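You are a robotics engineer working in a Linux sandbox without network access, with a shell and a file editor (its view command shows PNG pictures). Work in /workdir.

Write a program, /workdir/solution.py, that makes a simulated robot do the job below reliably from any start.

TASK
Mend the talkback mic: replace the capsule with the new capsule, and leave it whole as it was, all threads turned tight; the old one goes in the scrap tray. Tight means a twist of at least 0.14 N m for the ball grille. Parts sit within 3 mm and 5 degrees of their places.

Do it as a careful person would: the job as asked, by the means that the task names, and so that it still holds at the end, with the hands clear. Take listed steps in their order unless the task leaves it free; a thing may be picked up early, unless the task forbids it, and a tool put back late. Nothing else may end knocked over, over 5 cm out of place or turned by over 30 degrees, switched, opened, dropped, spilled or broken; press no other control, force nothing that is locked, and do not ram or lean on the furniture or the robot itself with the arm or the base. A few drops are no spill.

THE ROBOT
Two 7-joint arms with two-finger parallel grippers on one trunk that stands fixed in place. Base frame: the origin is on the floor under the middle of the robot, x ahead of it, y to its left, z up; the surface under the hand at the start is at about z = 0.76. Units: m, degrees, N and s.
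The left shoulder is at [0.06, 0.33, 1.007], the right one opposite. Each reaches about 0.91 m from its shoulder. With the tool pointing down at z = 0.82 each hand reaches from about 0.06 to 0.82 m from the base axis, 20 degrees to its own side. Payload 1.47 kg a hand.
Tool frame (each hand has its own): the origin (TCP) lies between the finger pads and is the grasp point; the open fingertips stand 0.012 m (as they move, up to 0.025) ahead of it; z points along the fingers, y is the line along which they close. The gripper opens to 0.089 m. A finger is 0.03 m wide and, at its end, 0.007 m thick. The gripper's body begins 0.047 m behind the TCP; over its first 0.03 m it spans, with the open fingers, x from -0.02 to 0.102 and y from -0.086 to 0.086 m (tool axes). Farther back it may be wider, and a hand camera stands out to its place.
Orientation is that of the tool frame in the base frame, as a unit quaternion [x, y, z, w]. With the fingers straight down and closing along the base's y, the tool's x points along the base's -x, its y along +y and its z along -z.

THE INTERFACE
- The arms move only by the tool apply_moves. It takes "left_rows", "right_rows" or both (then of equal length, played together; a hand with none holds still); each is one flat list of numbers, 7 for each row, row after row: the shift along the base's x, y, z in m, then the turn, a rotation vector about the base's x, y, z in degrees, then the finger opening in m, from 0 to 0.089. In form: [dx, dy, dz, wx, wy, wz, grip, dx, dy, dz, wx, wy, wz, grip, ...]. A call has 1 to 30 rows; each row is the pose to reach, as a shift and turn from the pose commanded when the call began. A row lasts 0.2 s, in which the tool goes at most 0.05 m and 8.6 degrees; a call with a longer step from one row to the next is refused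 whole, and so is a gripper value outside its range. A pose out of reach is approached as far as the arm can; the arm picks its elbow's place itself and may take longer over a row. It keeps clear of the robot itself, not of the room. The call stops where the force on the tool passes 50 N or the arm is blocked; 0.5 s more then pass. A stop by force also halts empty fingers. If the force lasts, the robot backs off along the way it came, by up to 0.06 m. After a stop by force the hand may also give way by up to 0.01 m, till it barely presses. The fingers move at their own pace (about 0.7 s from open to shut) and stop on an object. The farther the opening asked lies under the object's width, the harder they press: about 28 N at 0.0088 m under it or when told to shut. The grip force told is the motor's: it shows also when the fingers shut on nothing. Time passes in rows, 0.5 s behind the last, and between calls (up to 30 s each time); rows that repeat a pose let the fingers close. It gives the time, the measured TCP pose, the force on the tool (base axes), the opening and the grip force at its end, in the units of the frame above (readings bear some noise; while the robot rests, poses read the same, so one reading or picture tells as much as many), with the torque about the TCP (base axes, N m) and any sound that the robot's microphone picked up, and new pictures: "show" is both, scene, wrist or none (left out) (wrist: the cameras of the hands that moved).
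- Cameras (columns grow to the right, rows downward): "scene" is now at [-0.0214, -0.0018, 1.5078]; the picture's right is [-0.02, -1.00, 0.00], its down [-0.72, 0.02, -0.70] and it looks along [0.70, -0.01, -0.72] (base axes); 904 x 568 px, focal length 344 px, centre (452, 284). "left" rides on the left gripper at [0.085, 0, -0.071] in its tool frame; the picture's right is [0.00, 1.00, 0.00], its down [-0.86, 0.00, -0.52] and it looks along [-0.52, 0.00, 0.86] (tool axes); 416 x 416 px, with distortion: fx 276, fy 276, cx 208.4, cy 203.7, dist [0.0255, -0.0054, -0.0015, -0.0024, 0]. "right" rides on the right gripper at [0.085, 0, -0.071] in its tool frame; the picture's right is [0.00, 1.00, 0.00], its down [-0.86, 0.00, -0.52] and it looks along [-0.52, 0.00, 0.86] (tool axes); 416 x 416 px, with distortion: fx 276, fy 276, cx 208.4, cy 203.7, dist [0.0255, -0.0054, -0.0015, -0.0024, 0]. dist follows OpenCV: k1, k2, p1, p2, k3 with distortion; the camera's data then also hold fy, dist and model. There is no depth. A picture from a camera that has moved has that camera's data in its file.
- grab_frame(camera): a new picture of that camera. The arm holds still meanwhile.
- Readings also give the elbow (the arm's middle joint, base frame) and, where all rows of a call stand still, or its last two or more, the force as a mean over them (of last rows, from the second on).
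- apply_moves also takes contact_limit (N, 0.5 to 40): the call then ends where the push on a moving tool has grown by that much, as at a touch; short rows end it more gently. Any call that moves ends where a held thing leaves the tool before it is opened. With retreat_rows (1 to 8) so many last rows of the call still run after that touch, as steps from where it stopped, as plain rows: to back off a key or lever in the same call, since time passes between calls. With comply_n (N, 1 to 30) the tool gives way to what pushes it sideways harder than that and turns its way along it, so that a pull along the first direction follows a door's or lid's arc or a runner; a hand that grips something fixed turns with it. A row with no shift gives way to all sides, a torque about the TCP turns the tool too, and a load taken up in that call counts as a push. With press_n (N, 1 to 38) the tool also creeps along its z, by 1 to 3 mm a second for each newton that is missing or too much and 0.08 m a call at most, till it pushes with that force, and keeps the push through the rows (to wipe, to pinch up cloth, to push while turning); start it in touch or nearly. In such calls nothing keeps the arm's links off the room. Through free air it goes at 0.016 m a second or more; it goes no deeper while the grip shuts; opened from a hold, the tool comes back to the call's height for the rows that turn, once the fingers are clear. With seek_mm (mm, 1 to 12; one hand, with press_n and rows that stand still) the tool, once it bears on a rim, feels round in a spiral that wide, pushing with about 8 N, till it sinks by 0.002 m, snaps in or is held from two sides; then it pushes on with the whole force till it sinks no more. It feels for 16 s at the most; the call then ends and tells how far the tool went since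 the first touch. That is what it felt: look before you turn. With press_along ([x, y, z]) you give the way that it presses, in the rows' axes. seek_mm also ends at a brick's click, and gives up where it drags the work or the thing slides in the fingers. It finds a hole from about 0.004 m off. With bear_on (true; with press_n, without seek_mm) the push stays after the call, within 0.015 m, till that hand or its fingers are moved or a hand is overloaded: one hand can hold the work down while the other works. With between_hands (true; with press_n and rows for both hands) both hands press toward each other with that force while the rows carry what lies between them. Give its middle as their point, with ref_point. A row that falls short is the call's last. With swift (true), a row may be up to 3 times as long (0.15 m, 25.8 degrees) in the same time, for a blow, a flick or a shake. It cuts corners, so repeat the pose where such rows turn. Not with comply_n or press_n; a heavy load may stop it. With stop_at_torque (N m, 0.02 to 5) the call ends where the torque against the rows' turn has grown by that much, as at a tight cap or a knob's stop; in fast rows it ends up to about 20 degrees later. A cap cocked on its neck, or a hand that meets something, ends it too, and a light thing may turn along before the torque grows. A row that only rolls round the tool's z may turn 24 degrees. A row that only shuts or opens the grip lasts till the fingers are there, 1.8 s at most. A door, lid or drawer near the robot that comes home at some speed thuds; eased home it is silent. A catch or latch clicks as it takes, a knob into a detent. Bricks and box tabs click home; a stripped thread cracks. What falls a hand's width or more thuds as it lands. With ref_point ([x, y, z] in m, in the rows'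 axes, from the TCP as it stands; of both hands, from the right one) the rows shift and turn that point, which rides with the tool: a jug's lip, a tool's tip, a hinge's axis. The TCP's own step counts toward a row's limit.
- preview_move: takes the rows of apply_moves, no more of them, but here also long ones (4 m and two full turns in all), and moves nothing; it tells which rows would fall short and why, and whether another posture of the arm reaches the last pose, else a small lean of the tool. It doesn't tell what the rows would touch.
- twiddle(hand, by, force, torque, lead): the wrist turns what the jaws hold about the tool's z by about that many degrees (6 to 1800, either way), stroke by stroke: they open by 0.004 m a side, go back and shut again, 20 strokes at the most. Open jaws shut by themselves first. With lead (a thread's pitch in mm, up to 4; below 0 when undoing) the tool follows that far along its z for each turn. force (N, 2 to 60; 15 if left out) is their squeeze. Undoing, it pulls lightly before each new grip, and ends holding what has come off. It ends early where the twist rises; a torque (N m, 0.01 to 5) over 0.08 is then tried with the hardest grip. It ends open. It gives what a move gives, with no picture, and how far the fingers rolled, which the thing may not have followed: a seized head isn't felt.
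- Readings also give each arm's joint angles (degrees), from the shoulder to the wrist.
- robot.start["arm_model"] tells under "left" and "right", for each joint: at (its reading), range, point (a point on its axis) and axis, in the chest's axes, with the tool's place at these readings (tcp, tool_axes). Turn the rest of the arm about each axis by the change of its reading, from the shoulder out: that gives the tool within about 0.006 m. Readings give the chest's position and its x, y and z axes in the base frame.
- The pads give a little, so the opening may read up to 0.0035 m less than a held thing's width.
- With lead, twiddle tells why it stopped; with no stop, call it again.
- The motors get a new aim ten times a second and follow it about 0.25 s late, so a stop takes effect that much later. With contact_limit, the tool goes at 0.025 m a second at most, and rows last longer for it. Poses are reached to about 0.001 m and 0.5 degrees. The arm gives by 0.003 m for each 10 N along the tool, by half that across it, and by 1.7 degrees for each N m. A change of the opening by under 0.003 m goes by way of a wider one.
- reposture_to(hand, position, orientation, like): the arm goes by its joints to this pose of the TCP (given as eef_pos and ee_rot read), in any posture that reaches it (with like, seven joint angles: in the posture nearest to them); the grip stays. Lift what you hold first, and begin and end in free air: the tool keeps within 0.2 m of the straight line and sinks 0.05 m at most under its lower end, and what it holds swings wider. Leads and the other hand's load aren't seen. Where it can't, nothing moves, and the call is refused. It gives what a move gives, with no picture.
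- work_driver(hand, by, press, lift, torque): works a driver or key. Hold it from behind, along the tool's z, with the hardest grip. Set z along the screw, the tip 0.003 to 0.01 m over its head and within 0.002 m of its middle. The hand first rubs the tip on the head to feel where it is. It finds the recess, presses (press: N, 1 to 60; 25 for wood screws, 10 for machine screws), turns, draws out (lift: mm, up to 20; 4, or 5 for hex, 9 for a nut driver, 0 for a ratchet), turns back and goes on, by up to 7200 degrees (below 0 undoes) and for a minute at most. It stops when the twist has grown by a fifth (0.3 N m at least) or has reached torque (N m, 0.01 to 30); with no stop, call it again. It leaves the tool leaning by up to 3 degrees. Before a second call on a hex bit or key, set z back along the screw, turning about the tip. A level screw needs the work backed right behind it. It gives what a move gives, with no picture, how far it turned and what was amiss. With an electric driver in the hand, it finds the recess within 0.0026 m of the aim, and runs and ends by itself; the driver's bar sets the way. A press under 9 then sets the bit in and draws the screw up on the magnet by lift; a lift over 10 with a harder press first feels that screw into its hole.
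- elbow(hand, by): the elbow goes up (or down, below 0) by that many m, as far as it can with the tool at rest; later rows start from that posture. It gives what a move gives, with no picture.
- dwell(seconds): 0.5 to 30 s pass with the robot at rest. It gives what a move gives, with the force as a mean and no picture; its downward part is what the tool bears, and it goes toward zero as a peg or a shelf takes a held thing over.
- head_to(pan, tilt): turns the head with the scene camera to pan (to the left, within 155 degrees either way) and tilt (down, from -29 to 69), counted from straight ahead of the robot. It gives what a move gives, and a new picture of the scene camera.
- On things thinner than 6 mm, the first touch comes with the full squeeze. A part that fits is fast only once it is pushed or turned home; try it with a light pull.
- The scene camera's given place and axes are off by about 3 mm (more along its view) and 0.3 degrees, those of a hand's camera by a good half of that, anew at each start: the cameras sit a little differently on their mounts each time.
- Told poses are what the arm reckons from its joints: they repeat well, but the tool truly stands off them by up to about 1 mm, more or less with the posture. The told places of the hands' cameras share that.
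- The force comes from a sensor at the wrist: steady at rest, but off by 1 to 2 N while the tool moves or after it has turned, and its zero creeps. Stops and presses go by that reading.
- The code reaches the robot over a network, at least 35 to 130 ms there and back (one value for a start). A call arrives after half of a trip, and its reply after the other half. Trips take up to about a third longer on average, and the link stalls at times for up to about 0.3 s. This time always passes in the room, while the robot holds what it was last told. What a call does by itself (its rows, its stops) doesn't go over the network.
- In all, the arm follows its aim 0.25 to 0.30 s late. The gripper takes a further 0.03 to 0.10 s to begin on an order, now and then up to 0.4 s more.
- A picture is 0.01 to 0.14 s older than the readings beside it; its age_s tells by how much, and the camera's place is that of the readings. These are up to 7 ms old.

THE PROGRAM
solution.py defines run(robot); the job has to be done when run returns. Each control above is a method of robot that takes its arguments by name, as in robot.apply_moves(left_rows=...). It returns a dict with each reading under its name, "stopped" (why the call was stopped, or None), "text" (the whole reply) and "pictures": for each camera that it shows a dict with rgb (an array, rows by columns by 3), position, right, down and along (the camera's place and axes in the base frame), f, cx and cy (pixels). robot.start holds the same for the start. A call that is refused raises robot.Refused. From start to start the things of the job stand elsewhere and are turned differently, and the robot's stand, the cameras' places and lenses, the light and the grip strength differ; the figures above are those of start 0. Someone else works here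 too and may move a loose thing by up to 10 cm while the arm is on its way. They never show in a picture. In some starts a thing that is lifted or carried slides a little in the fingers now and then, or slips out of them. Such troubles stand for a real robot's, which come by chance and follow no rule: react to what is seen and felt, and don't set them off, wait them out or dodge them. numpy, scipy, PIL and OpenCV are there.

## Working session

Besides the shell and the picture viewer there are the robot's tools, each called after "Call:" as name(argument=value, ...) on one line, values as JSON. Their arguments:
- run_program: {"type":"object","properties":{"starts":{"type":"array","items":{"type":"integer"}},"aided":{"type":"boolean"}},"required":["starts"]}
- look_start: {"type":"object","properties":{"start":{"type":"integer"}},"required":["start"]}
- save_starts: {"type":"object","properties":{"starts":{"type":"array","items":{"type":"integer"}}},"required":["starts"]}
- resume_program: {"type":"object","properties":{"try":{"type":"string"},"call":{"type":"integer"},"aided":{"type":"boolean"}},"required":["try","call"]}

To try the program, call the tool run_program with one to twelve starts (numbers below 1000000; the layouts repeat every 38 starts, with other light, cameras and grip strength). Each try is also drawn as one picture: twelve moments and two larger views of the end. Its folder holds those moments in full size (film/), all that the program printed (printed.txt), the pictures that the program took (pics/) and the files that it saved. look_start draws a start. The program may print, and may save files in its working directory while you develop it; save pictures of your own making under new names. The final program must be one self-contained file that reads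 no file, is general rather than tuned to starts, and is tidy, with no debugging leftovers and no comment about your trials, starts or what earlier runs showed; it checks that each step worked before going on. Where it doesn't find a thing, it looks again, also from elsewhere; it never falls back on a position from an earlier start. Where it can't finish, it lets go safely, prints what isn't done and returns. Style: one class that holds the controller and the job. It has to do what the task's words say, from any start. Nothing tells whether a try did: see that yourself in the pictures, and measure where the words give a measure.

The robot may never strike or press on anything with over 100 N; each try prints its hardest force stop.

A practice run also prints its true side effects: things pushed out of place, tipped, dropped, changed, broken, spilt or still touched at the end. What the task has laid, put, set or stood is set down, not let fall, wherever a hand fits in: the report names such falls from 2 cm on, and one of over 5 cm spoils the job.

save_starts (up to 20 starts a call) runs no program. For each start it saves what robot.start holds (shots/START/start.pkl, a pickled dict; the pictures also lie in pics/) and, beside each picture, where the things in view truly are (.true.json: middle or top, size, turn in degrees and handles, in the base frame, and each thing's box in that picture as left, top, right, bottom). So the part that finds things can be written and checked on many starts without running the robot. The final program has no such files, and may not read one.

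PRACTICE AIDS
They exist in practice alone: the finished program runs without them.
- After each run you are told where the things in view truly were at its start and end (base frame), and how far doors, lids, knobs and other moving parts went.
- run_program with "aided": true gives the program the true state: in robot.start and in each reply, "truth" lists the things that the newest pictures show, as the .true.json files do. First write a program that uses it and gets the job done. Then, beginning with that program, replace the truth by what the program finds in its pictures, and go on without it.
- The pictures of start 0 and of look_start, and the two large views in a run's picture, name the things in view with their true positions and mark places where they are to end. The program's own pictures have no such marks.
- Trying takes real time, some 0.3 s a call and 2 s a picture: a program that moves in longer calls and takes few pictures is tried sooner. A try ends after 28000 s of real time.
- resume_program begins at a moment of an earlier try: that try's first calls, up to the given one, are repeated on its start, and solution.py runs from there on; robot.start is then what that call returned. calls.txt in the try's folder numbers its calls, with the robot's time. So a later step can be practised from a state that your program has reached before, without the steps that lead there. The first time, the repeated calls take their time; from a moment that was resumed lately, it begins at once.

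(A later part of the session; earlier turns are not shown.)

View /workdir/v/a.png

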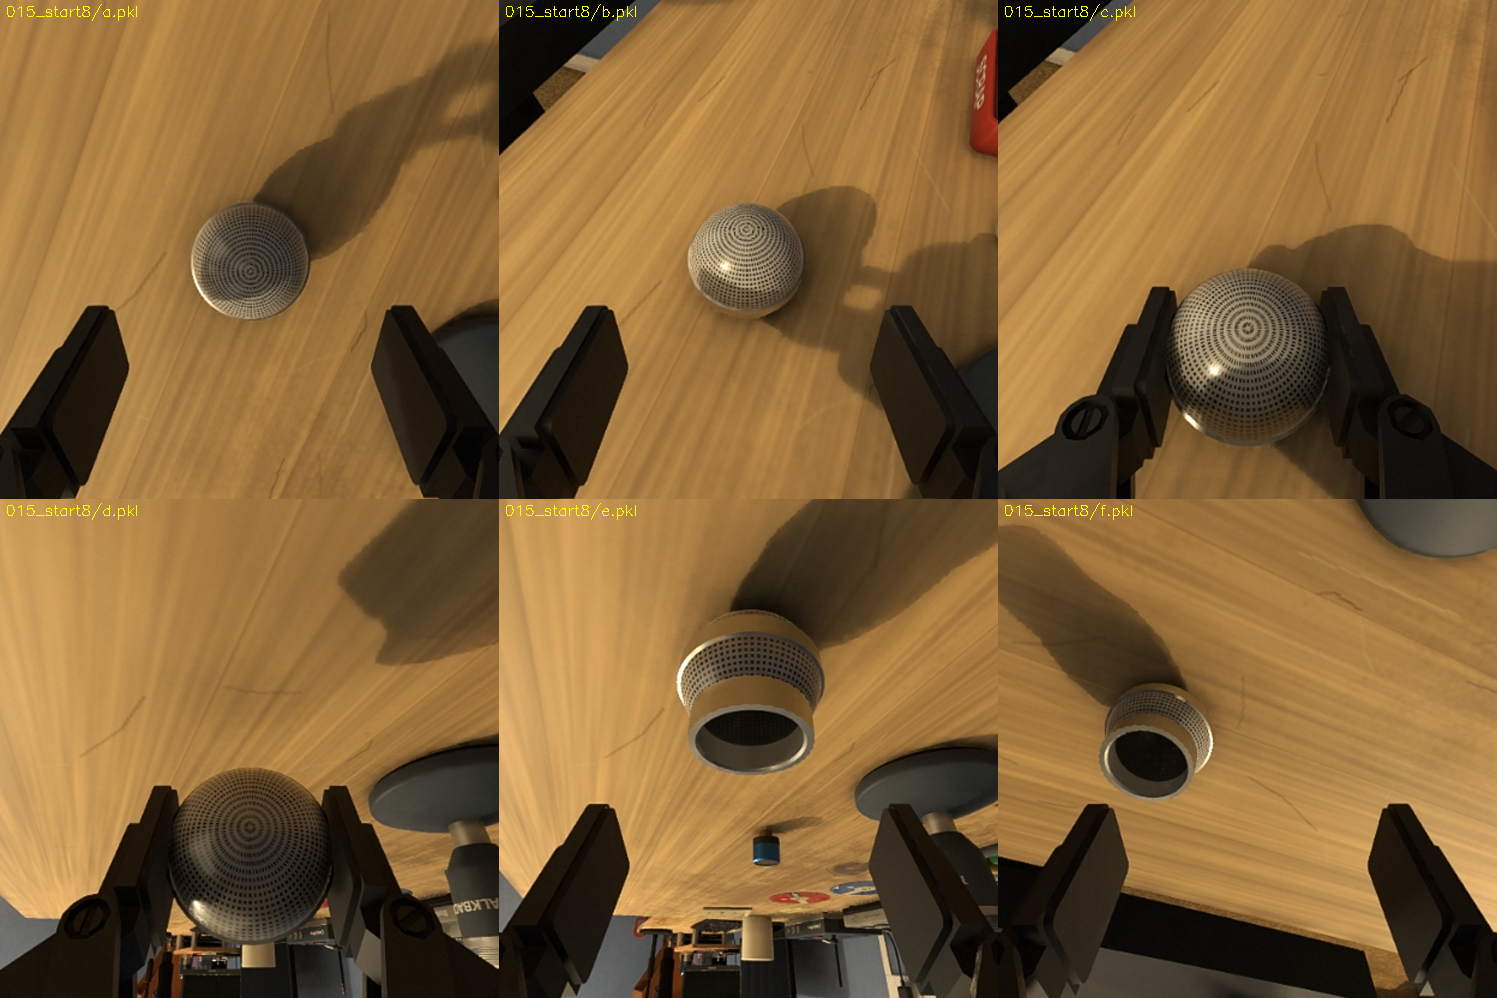

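```bash
cd /workdir; cat > ov.py <<'E'
import numpy as np,cv2,pickle
def project(p,X):
    d=np.asarray(X)-p['position']; z=d@p['along']; x=d@p['right']/z; y=d@p['down']/z
    if 'dist' in p:
        k1,k2,p1,p2,k3=p['dist']; r=x*x+y*y; g=1+r*(k1+r*(k2+r*k3))
        x,y=x*g+2*p1*x*y+p2*(r+2*x*x), y*g+p1*(r+2*y*y)+2*p2*x*y
    return np.stack([p['cx']+p['f']*x,p['cy']+p.get('fy',p['f'])*y],-1)
def tile(f,c,a,circles,half,S=640,gain=1.3,focus=0,dots=40):
    p=pickle.load(open(f,'rb'))['pic']; a=np.array(a,float); c=np.array(c,float)
    u0=project(p,c+a*focus); s=S/(2*half)
    M=np.array([[s,0,S/2-s*u0[0]],[0,s,S/2-s*u0[1]]])
    im=cv2.warpAffine(np.clip(p['rgb']*gain,0,255).astype(np.uint8),M,(S,S),flags=cv2.INTER_CUBIC)[...,::-1].copy()
    e1=np.cross(a,[1,0.1,0.05]); e1/=np.linalg.norm(e1); e2=np.cross(a,e1); t=np.linspace(0,2*np.pi,dots,endpoint=False)[:,None]
    for i,(r,h) in enumerate(circles):
        U=project(p,c+a*h+r*(np.cos(t)*e1+np.sin(t)*e2))@M[:,:2].T+M[:,2]
        for u in U: cv2.circle(im,tuple(np.round(u).astype(int)),1,[(0,255,0),(255,0,255),(255,255,0),(0,0,255)][i%4],-1)
    return im
if __name__=='__main__':
    mic=[(0.051,0),(0.051,0.008),(0.008,0.02),(0.008,0.035),(0.0185,0.055),(0.019,0.083),(0.019,0.088),(0.016,0.088),(0.016,0.096),(0.006,0.096)]
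    cap=[(0.006,-0.0155),(0.006,-0.0065),(0.013,-0.0065),(0.013,0.0),(0.013,0.0155)]
    gr=[(0.019,-0.026),(0.0165,-0.026),(0.019,-0.016),(0.0265,-0.005),(0.0265,0.005),(0.018,0.018),(0.001,0.026)]
    T=[tile('runs/004_start8/d.pkl',[0.635,-0.18,0.76],[0,0,1],mic[:7]+[(r,h+0.114) for r,h in gr],140,focus=0.06),
       tile('runs/006_start8/e.pkl',[0.635,-0.18,0.76],[0,0,1],mic+[(r,h+0.103) for r,h in cap[2:]],125,focus=0.05),
       tile('runs/009_start8/d.pkl',[0.635,-0.18,0.76],[0,0,1],mic[:2]+mic[5:],90,focus=0.05),
       tile('runs/004_start8/f.pkl',[0.571,-0.319,0.7755],[0,0,1],cap,45),
       tile('runs/015_start8/e.pkl',[0.467,-0.11,0.786],[0,0,-1],gr,85),
       tile('runs/008_start8/c.pkl',[0.4855,-0.15,0.786],[0,0,1],gr,95)]
    cv2.imwrite('v/a.png',np.vstack([np.hstack(T[:3]),np.hstack(T[3:])]))
E
python3 ov.py
```

```text
(no output)
```

View /workdir/v/a.png

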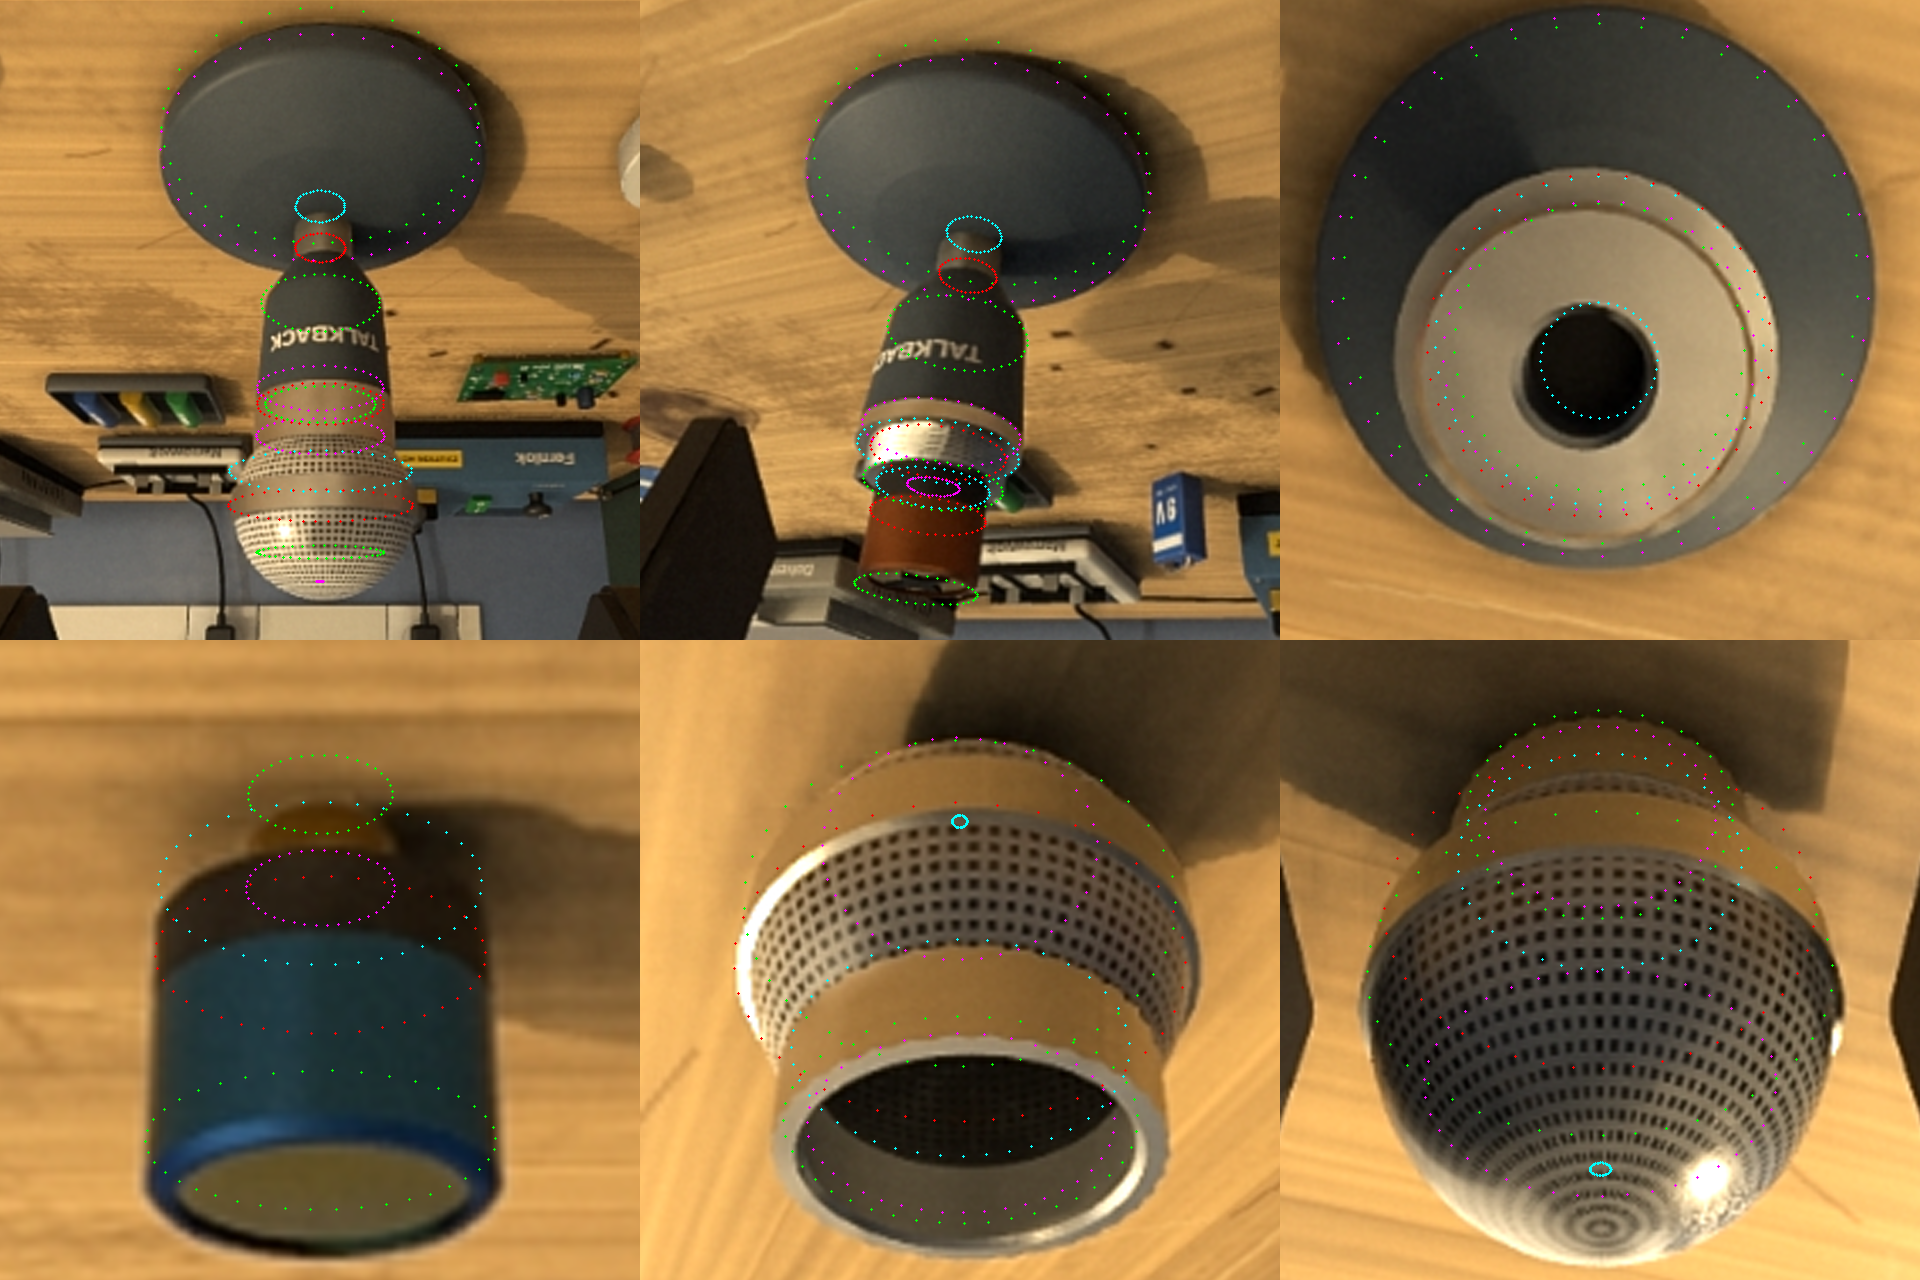

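```bash
cd /workdir; cat > vis0.py <<'E'
import numpy as np, cv2
from scipy.spatial.transform import Rotation as Rot
UP=np.array([0.,0.,1.])
def unit(v): return v/np.linalg.norm(v,axis=-1,keepdims=True)
def make_view(p,tool):
    v=dict(p); v['axes0']=np.array([p['right'],p['down'],p['along']]); v['eye0']=np.array(p['position']); v['tool']=tool
    v['dist']=np.array(p.get('dist',np.zeros(5)),float); v['fy']=p.get('fy',p['f'])
    rgb=cv2.GaussianBlur(p['rgb'].astype(np.float32),(0,0),0.6)
    r,g,b=rgb.transpose(2,0,1)+1
    w=(r>50)&(g/r>0.55)&(g/r<0.92)&(b/r<0.6)&(r<250)
    wood=np.median(rgb[w],axis=0); n=rgb/wood; v['n']=n
    v['feat']=np.dstack([n[...,0]*0.6,(n[...,1]-n[...,0])*2,(n[...,2]-n[...,0])*0.7])
    mount(v,np.zeros(6)); return v
def mount(v,m):
    v['eye']=v['eye0']+v['tool'].apply(m[:3]); v['axes']=Rot.from_rotvec(v['tool'].apply(m[3:])).apply(v['axes0'])
def project(v,X):
    d=(np.asarray(X)-v['eye'])@v['axes'].T; x=d[...,0]/d[...,2]; y=d[...,1]/d[...,2]
    k1,k2,p1,p2,k3=v['dist']; r=x*x+y*y; g=1+r*(k1+r*(k2+r*k3))
    x,y=x*g+2*p1*x*y+p2*(r+2*x*x), y*g+p1*(r+2*y*y)+2*p2*x*y
    return np.stack([v['cx']+v['f']*x,v['cy']+v['fy']*y],-1)
def sample(im,uv):
    uv=uv.astype(np.float32); s=uv.shape[:-1]; uv=uv.reshape(len(uv),-1,2)
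    return cv2.remap(im,uv[...,0],uv[...,1],cv2.INTER_LINEAR,borderMode=cv2.BORDER_REPLICATE).reshape(s+im.shape[2:])
def frame(a):
    e=unit(np.cross(a,[1,0,0] if abs(a[0])<0.9 else [0,1,0])); return np.array([e,np.cross(a,e),a])
def cast(prof,o,d):
    """o,d local. returns distance, segment"""
    r0,h0=prof[:-1].T; r1,h1=prof[1:].T; dh=np.where(abs(h1-h0)<1e-6,1e-6,h1-h0); k=(r1-r0)/dh
    dz=d[:,2:]; rr=r0+k*(o[2]-h0); A=(d[:,:2]**2).sum(1)[:,None]-(k*dz)**2; B=(d[:,:2]@o[:2])[:,None]-rr*k*dz; C=o[:2]@o[:2]-rr**2
    with np.errstate(all='ignore'):
        s=np.sqrt(B*B-A*C); t=np.stack([(-B-s)/A,(-B+s)/A]); f=(o[2]+t*dz-h0)/dh
        t=np.where((f>=0)&(f<=1)&(t>0),t,np.inf).min(0)
    return t.min(1),t.argmin(1)
def contour(prof,marks,o,step=0.002):
    """returns rows (vertex index + fraction, angle), local tangents"""
    d=np.diff(prof,axis=0); n=unit(np.c_[d[:,1],-d[:,0]]); rho=np.hypot(*o[:2]); phi=np.arctan2(o[1],o[0])
    lim=(n[:,0]*prof[:-1,0]+n[:,1]*(prof[:-1,1]-o[2]))
    out=[]
    for i in range(1,len(prof)-1):
        t=np.linspace(-np.pi,np.pi,max(8,int(2*np.pi*prof[i,0]/step)),endpoint=False)
        a,b=(n[j,0]*rho*np.cos(t)>lim[j] for j in(i-1,i))
        t=t[(a!=b)|(a&b&(i in marks))]
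        out+=[(i,phi+x,0) for x in t]
    for j in range(len(d)):
        if abs(lim[j])<abs(n[j,0])*rho:
            m=max(1,round(np.linalg.norm(d[j])/step)); t=np.arccos(lim[j]/(n[j,0]*rho))
            out+=[(j+(q+.5)/m,phi+s*t,1) for q in range(m) for s in(-1,1)]
    out=np.array(out); P=points(prof,out)
    T=points(prof,out+np.where(out[:,2:]>0,[0.01,0,0],[0,0.01,0]))
    dist=np.linalg.norm(P-o,axis=1); vis=cast(prof,o,(P-o)/dist[:,None])[0]>dist-0.002
    return out[vis],T[vis]
def points(prof,c):
    i=np.arange(len(prof)); r=np.interp(c[:,0],i,prof[:,0]); h=np.interp(c[:,0],i,prof[:,1])
    return np.c_[r*np.cos(c[:,1]),r*np.sin(c[:,1]),h]
def edges(v,uv,nrm,reach):
    s=np.arange(-reach-1,reach+1.01,0.5); prof=sample(v['feat'],uv[:,None]+s[:,None]*nrm[:,None])
    g=np.linalg.norm(prof[:,2:]-prof[:,:-2],axis=2); s=s[1:-1]
    w=g*np.exp(-0.5*(s/reach)**2); k=np.clip(w.argmax(1),1,len(s)-2); i=np.arange(len(k))
    a,b,c=g[i,k-1],g[i,k],g[i,k+1]; ok=(b>=a)&(b>=c)
    return s[k]+0.25*(a-c)/np.minimum(a-2*b+c,-1e-6)*ok,b*ok
E
cat > geo.py <<'E'
from vis0 import *
import pickle,glob,json
from scipy.optimize import least_squares
def load(f):
    d=pickle.load(open(f,'rb')); return make_view(d['pic'],Rot.from_quat(d['state']['right_ee_rot'])),d
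def arc(R,h0,a0,a1,n): return [(R*np.cos(a),h0+R*np.sin(a)) for a in np.radians(np.linspace(a0,a1,n))]
P0=dict(rb=0.051,hb=0.008,rb2=0.049,hb2=0.011,rp=0.009,hp=0.022,hp2=0.035,rbody=0.0185,hbody=0.055,rtop=0.0205,hring=0.083,hring2=0.0875,rn=0.0172,rh=0.0066,
  rs=0.006,hs=-0.0065,rc=0.013,hk=0.0,ct=0.0155,rg=0.011,rcol=0.02,hcol=-0.015,rin=0.0175,rlow=0.0245,bl=-0.005,bu=0.004,rband=0.0262,R=0.0255,hR=0.0005)
def shapes(p):
    p=type('P',(),p)
    base=[(0,0),(p.rb,0),(p.rb,p.hb),(p.rb2,p.hb2),(p.rp,p.hp),(p.rp,p.hp2),(p.rbody,p.hbody),(p.rtop,p.hring),(p.rtop,p.hring2)]
    neck=[(p.rn,p.hring2),(p.rn,0.096),(p.rh,0.096),(p.rh,0.087),(0,0.087)]
    cap=[(0,-0.0155),(p.rs,-0.0155),(p.rs,p.hs),(p.rc,p.hs),(p.rc,p.hk),(p.rc,p.ct-0.001),(p.rc-0.001,p.ct),(p.rg,p.ct),(0,p.ct)]
    gr=[(0,0.02),(p.rin,0.),(p.rin,-0.026),(p.rcol,-0.026),(p.rcol,p.hcol),(p.rlow,p.bl),(p.rband,p.bl),(p.rband,p.bu)]+arc(p.R,p.hR,9,90,9)
    return {'open':(np.array(base+neck),{7,10,11}),'cap':(np.array(cap),{4,7}),'gr':(np.array(gr),{2,4,7}),
      'old':(np.array(base+neck[:2]+[(r,h+0.1025) for r,h in cap[3:]]),{7,12}),
      'mic':(np.array(base[:-1]+[(r,h+0.114) for r,h in gr[4:]]),{7,8,11})}
M=[0.635,-0.18,0.76]
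OBS=[('004/a','mic','m',UP),('004/b','mic','m',UP),('004/c','mic','m',UP),('004/d','mic','m',UP),('005/b','mic','m',UP),('007/a','mic','m',UP),('008/e','old','m2',UP),('008/f','old','m2',UP),('009/d','open','m2',UP),
 ('004/e','cap','c',UP),('004/f','cap','c',UP),('004/a','cap','c',UP),('008/e','cap','c',UP),('008/c','gr','g',UP),('008/d','gr','g',UP),('015/a','gr','g',UP),('015/b','gr','g',UP),('015/e','gr','u',-UP),('015/f','gr','u',-UP)]
V={o[0]:load('runs/%s_start8/%s.pkl'%tuple(o[0].split('/')))[0] for o in OBS}
POS={'m':M,'m2':M,'c':[0.571,-0.319,0.7755],'g':[0.4853,-0.1503,0.786],'u':[0.467,-0.11,0.786]}
names=list(P0); pn=list(POS)
x=np.r_[np.zeros(6),np.zeros(2*len(pn)),np.zeros(len(names))]
def unpack(x):
    return x[:6],{k:np.array(POS[k])+[*x[6+2*i:8+2*i],0] for i,k in enumerate(pn)},{k:P0[k]+x[6+2*len(pn)+i] for i,k in enumerate(names)}
for it,reach in enumerate([10,8,6,4,3,3,2,2,2]):
    m,pos,par=unpack(x); S=shapes(par); data=[]
    for f,s,k,a in OBS:
        v=V[f]; mount(v,m); F=frame(a); prof,marks=S[s]; c,T=contour(prof,marks,F@(v['eye']-pos[k]))
        uv=project(v,pos[k]+points(prof,c)@F); t=unit(project(v,pos[k]+T@F)-uv); n=t[:,::-1]*[1,-1]
        e,g=edges(v,uv,n,reach); ok=(g>0.05)&(uv>3).all(1)&(uv<412).all(1)
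        data.append((c[ok],(uv+e[:,None]*n)[ok],n[ok]))
    def res(x):
        m,pos,par=unpack(x); S=shapes(par); out=[]
        for (f,s,k,a),(c,uv,n) in zip(OBS,data):
            v=V[f]; mount(v,m); out.append(((project(v,pos[k]+points(S[s][0],c)@frame(a))-uv)*n).sum(1))
        return np.r_[np.concatenate(out),x[3:6]/0.003*1,x[6+2*len(pn):]/(0.00003 if it<3 else 0.001)]
    x=least_squares(res,x,loss='cauchy' if it>2 else 'soft_l1',f_scale=max(0.5,reach/4),x_scale=0.001,max_nfev=8).x
    print(it,np.median(abs(res(x))),np.round(x[:6]*1000,2))
m,pos,par=unpack(x); print({k:np.round(v,4) for k,v in pos.items()}); print({k:round(float(v)*1000,1) for k,v in par.items()})
S=shapes(par); T=[]
for f,s,k,a in [OBS[i] for i in (3,4,7,8,10,13,17,9)]:
    v=V[f]; mount(v,m); F=frame(a); prof,marks=S[s]; c,_=contour(prof,marks,F@(v['eye']-pos[k])); uv=project(v,pos[k]+points(prof,c)@F)
    u0=(uv.min(0)+uv.max(0))/2; sc=440/np.ptp(uv,axis=0).max(); A=np.array([[sc,0,240-sc*u0[0]],[0,sc,240-sc*u0[1]]])
    im=cv2.warpAffine(np.clip(v['rgb']*1.3,0,255).astype(np.uint8),A,(480,480),flags=cv2.INTER_CUBIC)[...,::-1].copy()
    for u in uv@A[:,:2].T+A[:,2]: cv2.circle(im,tuple(np.round(u).astype(int)),1,(0,255,0),-1)
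    T.append(im)
cv2.imwrite('v/a.png',np.vstack([np.hstack(T[:4]),np.hstack(T[4:])]))
E
time python3 geo.py
```

```text
0 1.3039492662560483 [-0.15 -0.19  2.03 -0.87  7.15 -2.23]
1 1.0902460535097753 [ 0.19  0.21  2.82 -1.06  6.19  1.69]
2 0.9421944766109482 [ 0.2   0.58  3.47 -0.35  5.12  3.9 ]
3 0.6771459969135104 [ 0.92  1.13  3.47  0.71 -0.09  7.93]
4 0.5570094072170599 [ 1.01  1.36  3.49  1.2  -1.    9.61]
5 0.5360889205096198 [ 0.81  1.53  3.83  1.35 -1.58 11.47]
6 0.43964319009525 [ 0.82  1.61  3.95  1.4  -2.27 12.37]
7 0.43133088689290766 [ 0.83  1.58  4.16  1.16 -3.32 12.52]
8 0.41355912724014865 [ 0.78  1.6   4.49  1.11 -4.37 12.82]
{'m': array([ 0.6356, -0.1794,  0.76  ]), 'm2': array([ 0.6359, -0.1796,  0.76  ]), 'c': array([ 0.5709, -0.3188,  0.7755]), 'g': array([ 0.4853, -0.1501,  0.786 ]), 'u': array([ 0.4686, -0.1098,  0.786 ])}
{'rb': 50.9, 'hb': 11.3, 'rb2': 49.8, 'hb2': 13.8, 'rp': 8.7, 'hp': 22.0, 'hp2': 35.3, 'rbody': 18.0, 'hbody': 53.0, 'rtop': 20.2, 'hring': 85.3, 'hring2': 87.7, 'rn': 16.5, 'rh': 6.8, 'rs': 3.7, 'hs': -5.3, 'rc': 13.0, 'hk': 1.5, 'ct': 17.0, 'rg': 12.1, 'rcol': 19.9, 'hcol': -13.7, 'rin': 17.5, 'rlow': 26.4, 'bl': -2.9, 'bu': 7.1, 'rband': 26.3, 'R': 26.6, 'hR': 0.7}
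real	0m13.768s
user	0m19.635s
sys	0m0.264s
```

View /workdir/v/a.png

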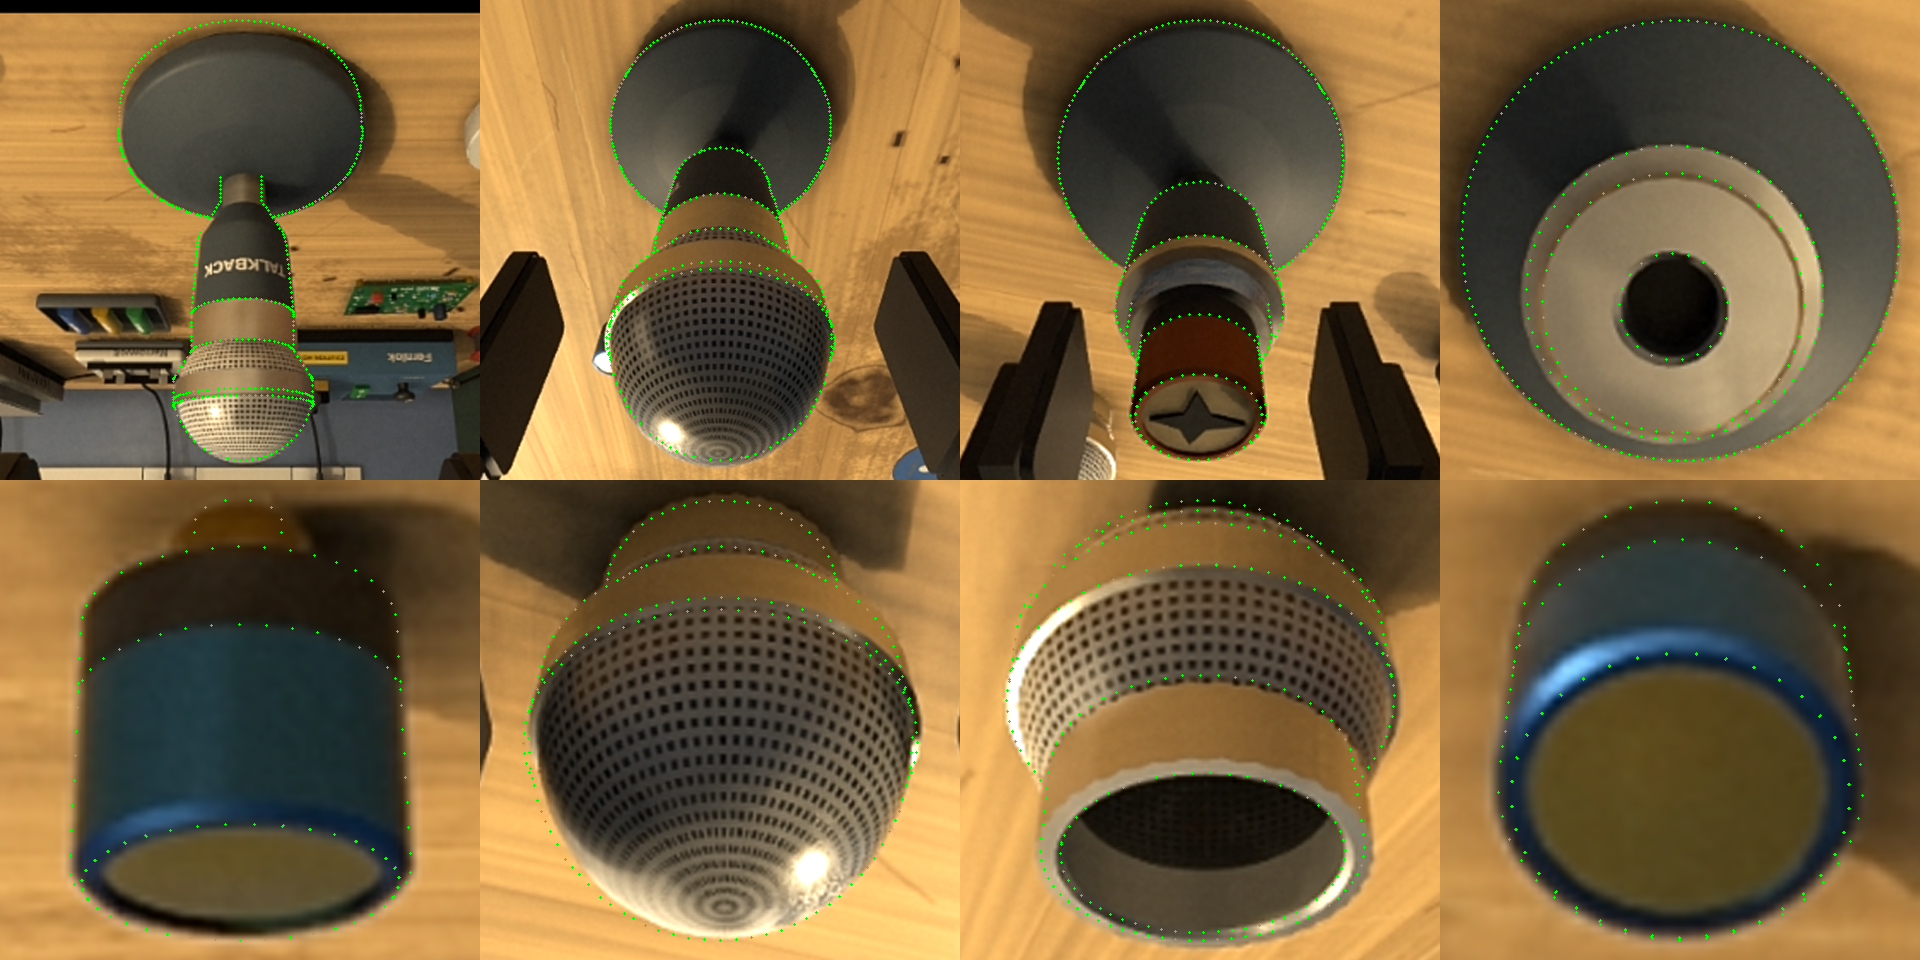

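```bash
cd /workdir && ls && ls runs && cat base.py && cat kin.py
```

```text
base.py
e1.py
e10.py
e11.py
e2.py
e3.py
e4.py
e5.py
e6.py
e7.py
e8.py
e9.py
geo.py
kin.py
mk.sh
mont.py
ov.py
pics
runs
shots
show.py
solution.py
start0
tab.py
v
vis0.py
002_start1
004_start8
005_start8
006_start8
007_start8
008_start8
009_start8
010_start7
011_start8
012_start8
013_start8
014_start3
015_start8
import numpy as np, cv2, pickle
from scipy.spatial.transform import Rotation as Rot
SH={'left':np.array([0.06,0.33]),'right':np.array([0.06,-0.33])}
def orient(az=0., lean=0., roll=0.):
    return Rot.from_euler('z',az,degrees=True)*Rot.from_euler('y',-lean,degrees=True)*Rot.from_euler('z',roll,degrees=True)*Rot.from_euler('x',180,degrees=True)
def azim(p,h='right'):
    d=np.array(p[:2])-SH[h]; return np.degrees(np.arctan2(d[1],d[0]))
class Ctl:
    def __init__(s, robot):
        s.r=robot; s.last=robot.start; s.n=0
        if 'left_eef_pos' not in s.last: s.last=robot.dwell(seconds=0.5)
        s.pos={};s.rot={}
        s.sync('left'); s.sync('right')
        s.grip={h:(min(0.089,s.last[h+'_width']) if s.last[h+'_gripper_force']<5 else 0.) for h in('left','right')}
    def sync(s,h):
        s.pos[h]=np.array(s.last[h+'_eef_pos']); s.rot[h]=Rot.from_quat(s.last[h+'_ee_rot'])
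    def rep(s,h,tag=''):
        l=s.last
        ex=[x for x in l['text'].split('\n') if not x.startswith(('left','right','chest','head','t:'))]
        print(tag,h[0],'t',l['t'],'p',l[h+'_eef_pos'],'F',l.get(h+'_mean force',l[h+'_wrist_force']),'T',l[h+'_torque'],'w',l[h+'_width'],'g',l[h+'_gripper_force'],'J',[round(x) for x in l[h+'_joint angles']],ex or '')
    def go(s,h,p=None,R=None,g=None,step=0.04,astep=8.,hold=1,tag='go',**kw):
        p=s.pos[h] if p is None else np.array(p,float)
        R=s.rot[h] if R is None else R
        if g is not None: s.grip[h]=g
        while True:
            d=p-s.pos[h]; w=(R*s.rot[h].inv()).as_rotvec(degrees=True)
            n=max(1,int(np.ceil(max(np.linalg.norm(d)/step,np.linalg.norm(w)/astep))))
            m=min(n,30-hold)
            rows=[]
            for i in range(1,m+1): rows+=[*(d*i/n),*(w*i/n),s.grip[h]]
            if m==n: rows+=rows[-7:]*hold
            s.last=s.r.apply_moves(**{h+'_rows':[float(x) for x in rows]},**kw)
            if s.last['stopped'] or 'press_n' in kw or 'comply_n' in kw:
                s.sync(h); break
            s.pos[h]=s.pos[h]+d*m/n; s.rot[h]=Rot.from_rotvec(w*m/n,degrees=True)*s.rot[h]
            if np.linalg.norm(s.pos[h]-s.last[h+'_eef_pos'])>0.008:
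                print('SHORT'); s.sync(h); break
            if m==n: break
        if tag: s.rep(h,tag)
        return s.last
    def rel(s,h,d,**kw): return s.go(h,s.pos[h]+np.array(d),**kw)
    def tw(s,h='right',**kw):
        s.last=s.r.twiddle(hand=h,**kw); s.sync(h); s.rep(h,'twiddle')
        s.grip[h]=s.last[h+'_width'] if s.last[h+'_gripper_force']<3 else 0.
        return s.last
    def pic(s,c,name=None):
        r=s.r.grab_frame(camera=c)
        p=r['pictures'][c]; s.tr=r
        if name: pickle.dump({'pic':p,'truth':r.get('truth'),'state':{k:v for k,v in s.last.items() if k not in('pictures',)}},open(name+'.pkl','wb'))
        for t in (r.get("truth",[]) if not name else []):
            if t['name'] in('ball grille','talkback microphone','capsule','new capsule'): print('      ',t['name'],t['centre'],t['yaw'],t['tilt'],t['foot_top_z'])
        return p
    def truth(s,name,r=None):
        for t in (r or s.r.start)['truth']:
            if t['name']==name and 'centre' in t: return t
import numpy as np, pickle
from scipy.spatial.transform import Rotation as Rot
from base import orient
class Arm:
    def __init__(s,m,chest=np.array([0,0,1.007])):
        s.at=np.array(m['at']); s.rng=np.array(m['range']); s.pt=np.array(m['point'])+chest; s.ax=np.array(m['axis']); s.ax/=np.linalg.norm(s.ax,axis=1)[:,None]
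        s.tcp=np.array(m['tcp'])+chest; s.R0=Rot.from_matrix(np.array(m['tool_axes']).T).as_matrix()
    def fk(s,q):
        R=np.eye(3); t=np.zeros(3); P=[];A=[]
        Rs=Rot.from_rotvec(s.ax*np.radians(q-s.at)[:,None]).as_matrix()
        for i in range(7):
            P.append(R@s.pt[i]+t); A.append(R@s.ax[i])
            t=t+R@(s.pt[i]-Rs[i]@s.pt[i]); R=R@Rs[i]
        return R@s.tcp+t,R@s.R0,np.array(P),np.array(A)
    def ik(s,p,R,q0,it=100):
        q=np.array(q0,float); R=R.as_matrix()
        for k in range(it):
            x,Rx,P,A=s.fk(q)
            e=np.r_[p-x,0.3*Rot.from_matrix(R@Rx.T).as_rotvec()]
            if np.linalg.norm(e)<1e-4: break
            J=np.vstack([np.cross(A,x-P).T,0.3*A.T])
            dq=np.degrees(J.T@np.linalg.solve(J@J.T+4e-4*np.eye(6),e))
            dq*=min(1,15/np.abs(dq).max())
            q=np.clip(q+dq,s.rng[:,0],s.rng[:,1])
        return q,np.linalg.norm(e)
if __name__=='__main__':
    np.set_printoptions(precision=3,suppress=True,linewidth=150)
    d=pickle.load(open('shots/0/start.pkl','rb'))
    a=Arm(d['arm_model']['right'])
    print(a.fk(np.array([50.5, 38.1, -46.3, 91.8, 29.9, 63.5, -93.7]))[:2])
    x,R,P,A=a.fk(np.zeros(7)); print(x,R,P,A,sep='\n')
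    for z in (0.78,0.87,0.95,1.0):
        for pitch in (0,10,20,30,45,60):
            best=None
            for r in np.arange(0.3,1.0,0.005):
                q,e=a.ik(np.array([0.06+r,-0.33,z]),orient(0,pitch),best[1] if best else [0,10,0,100,0,60,-170])
                if e<1e-3: best=(r,q)
                elif best: break
            print(z,pitch,best)
```

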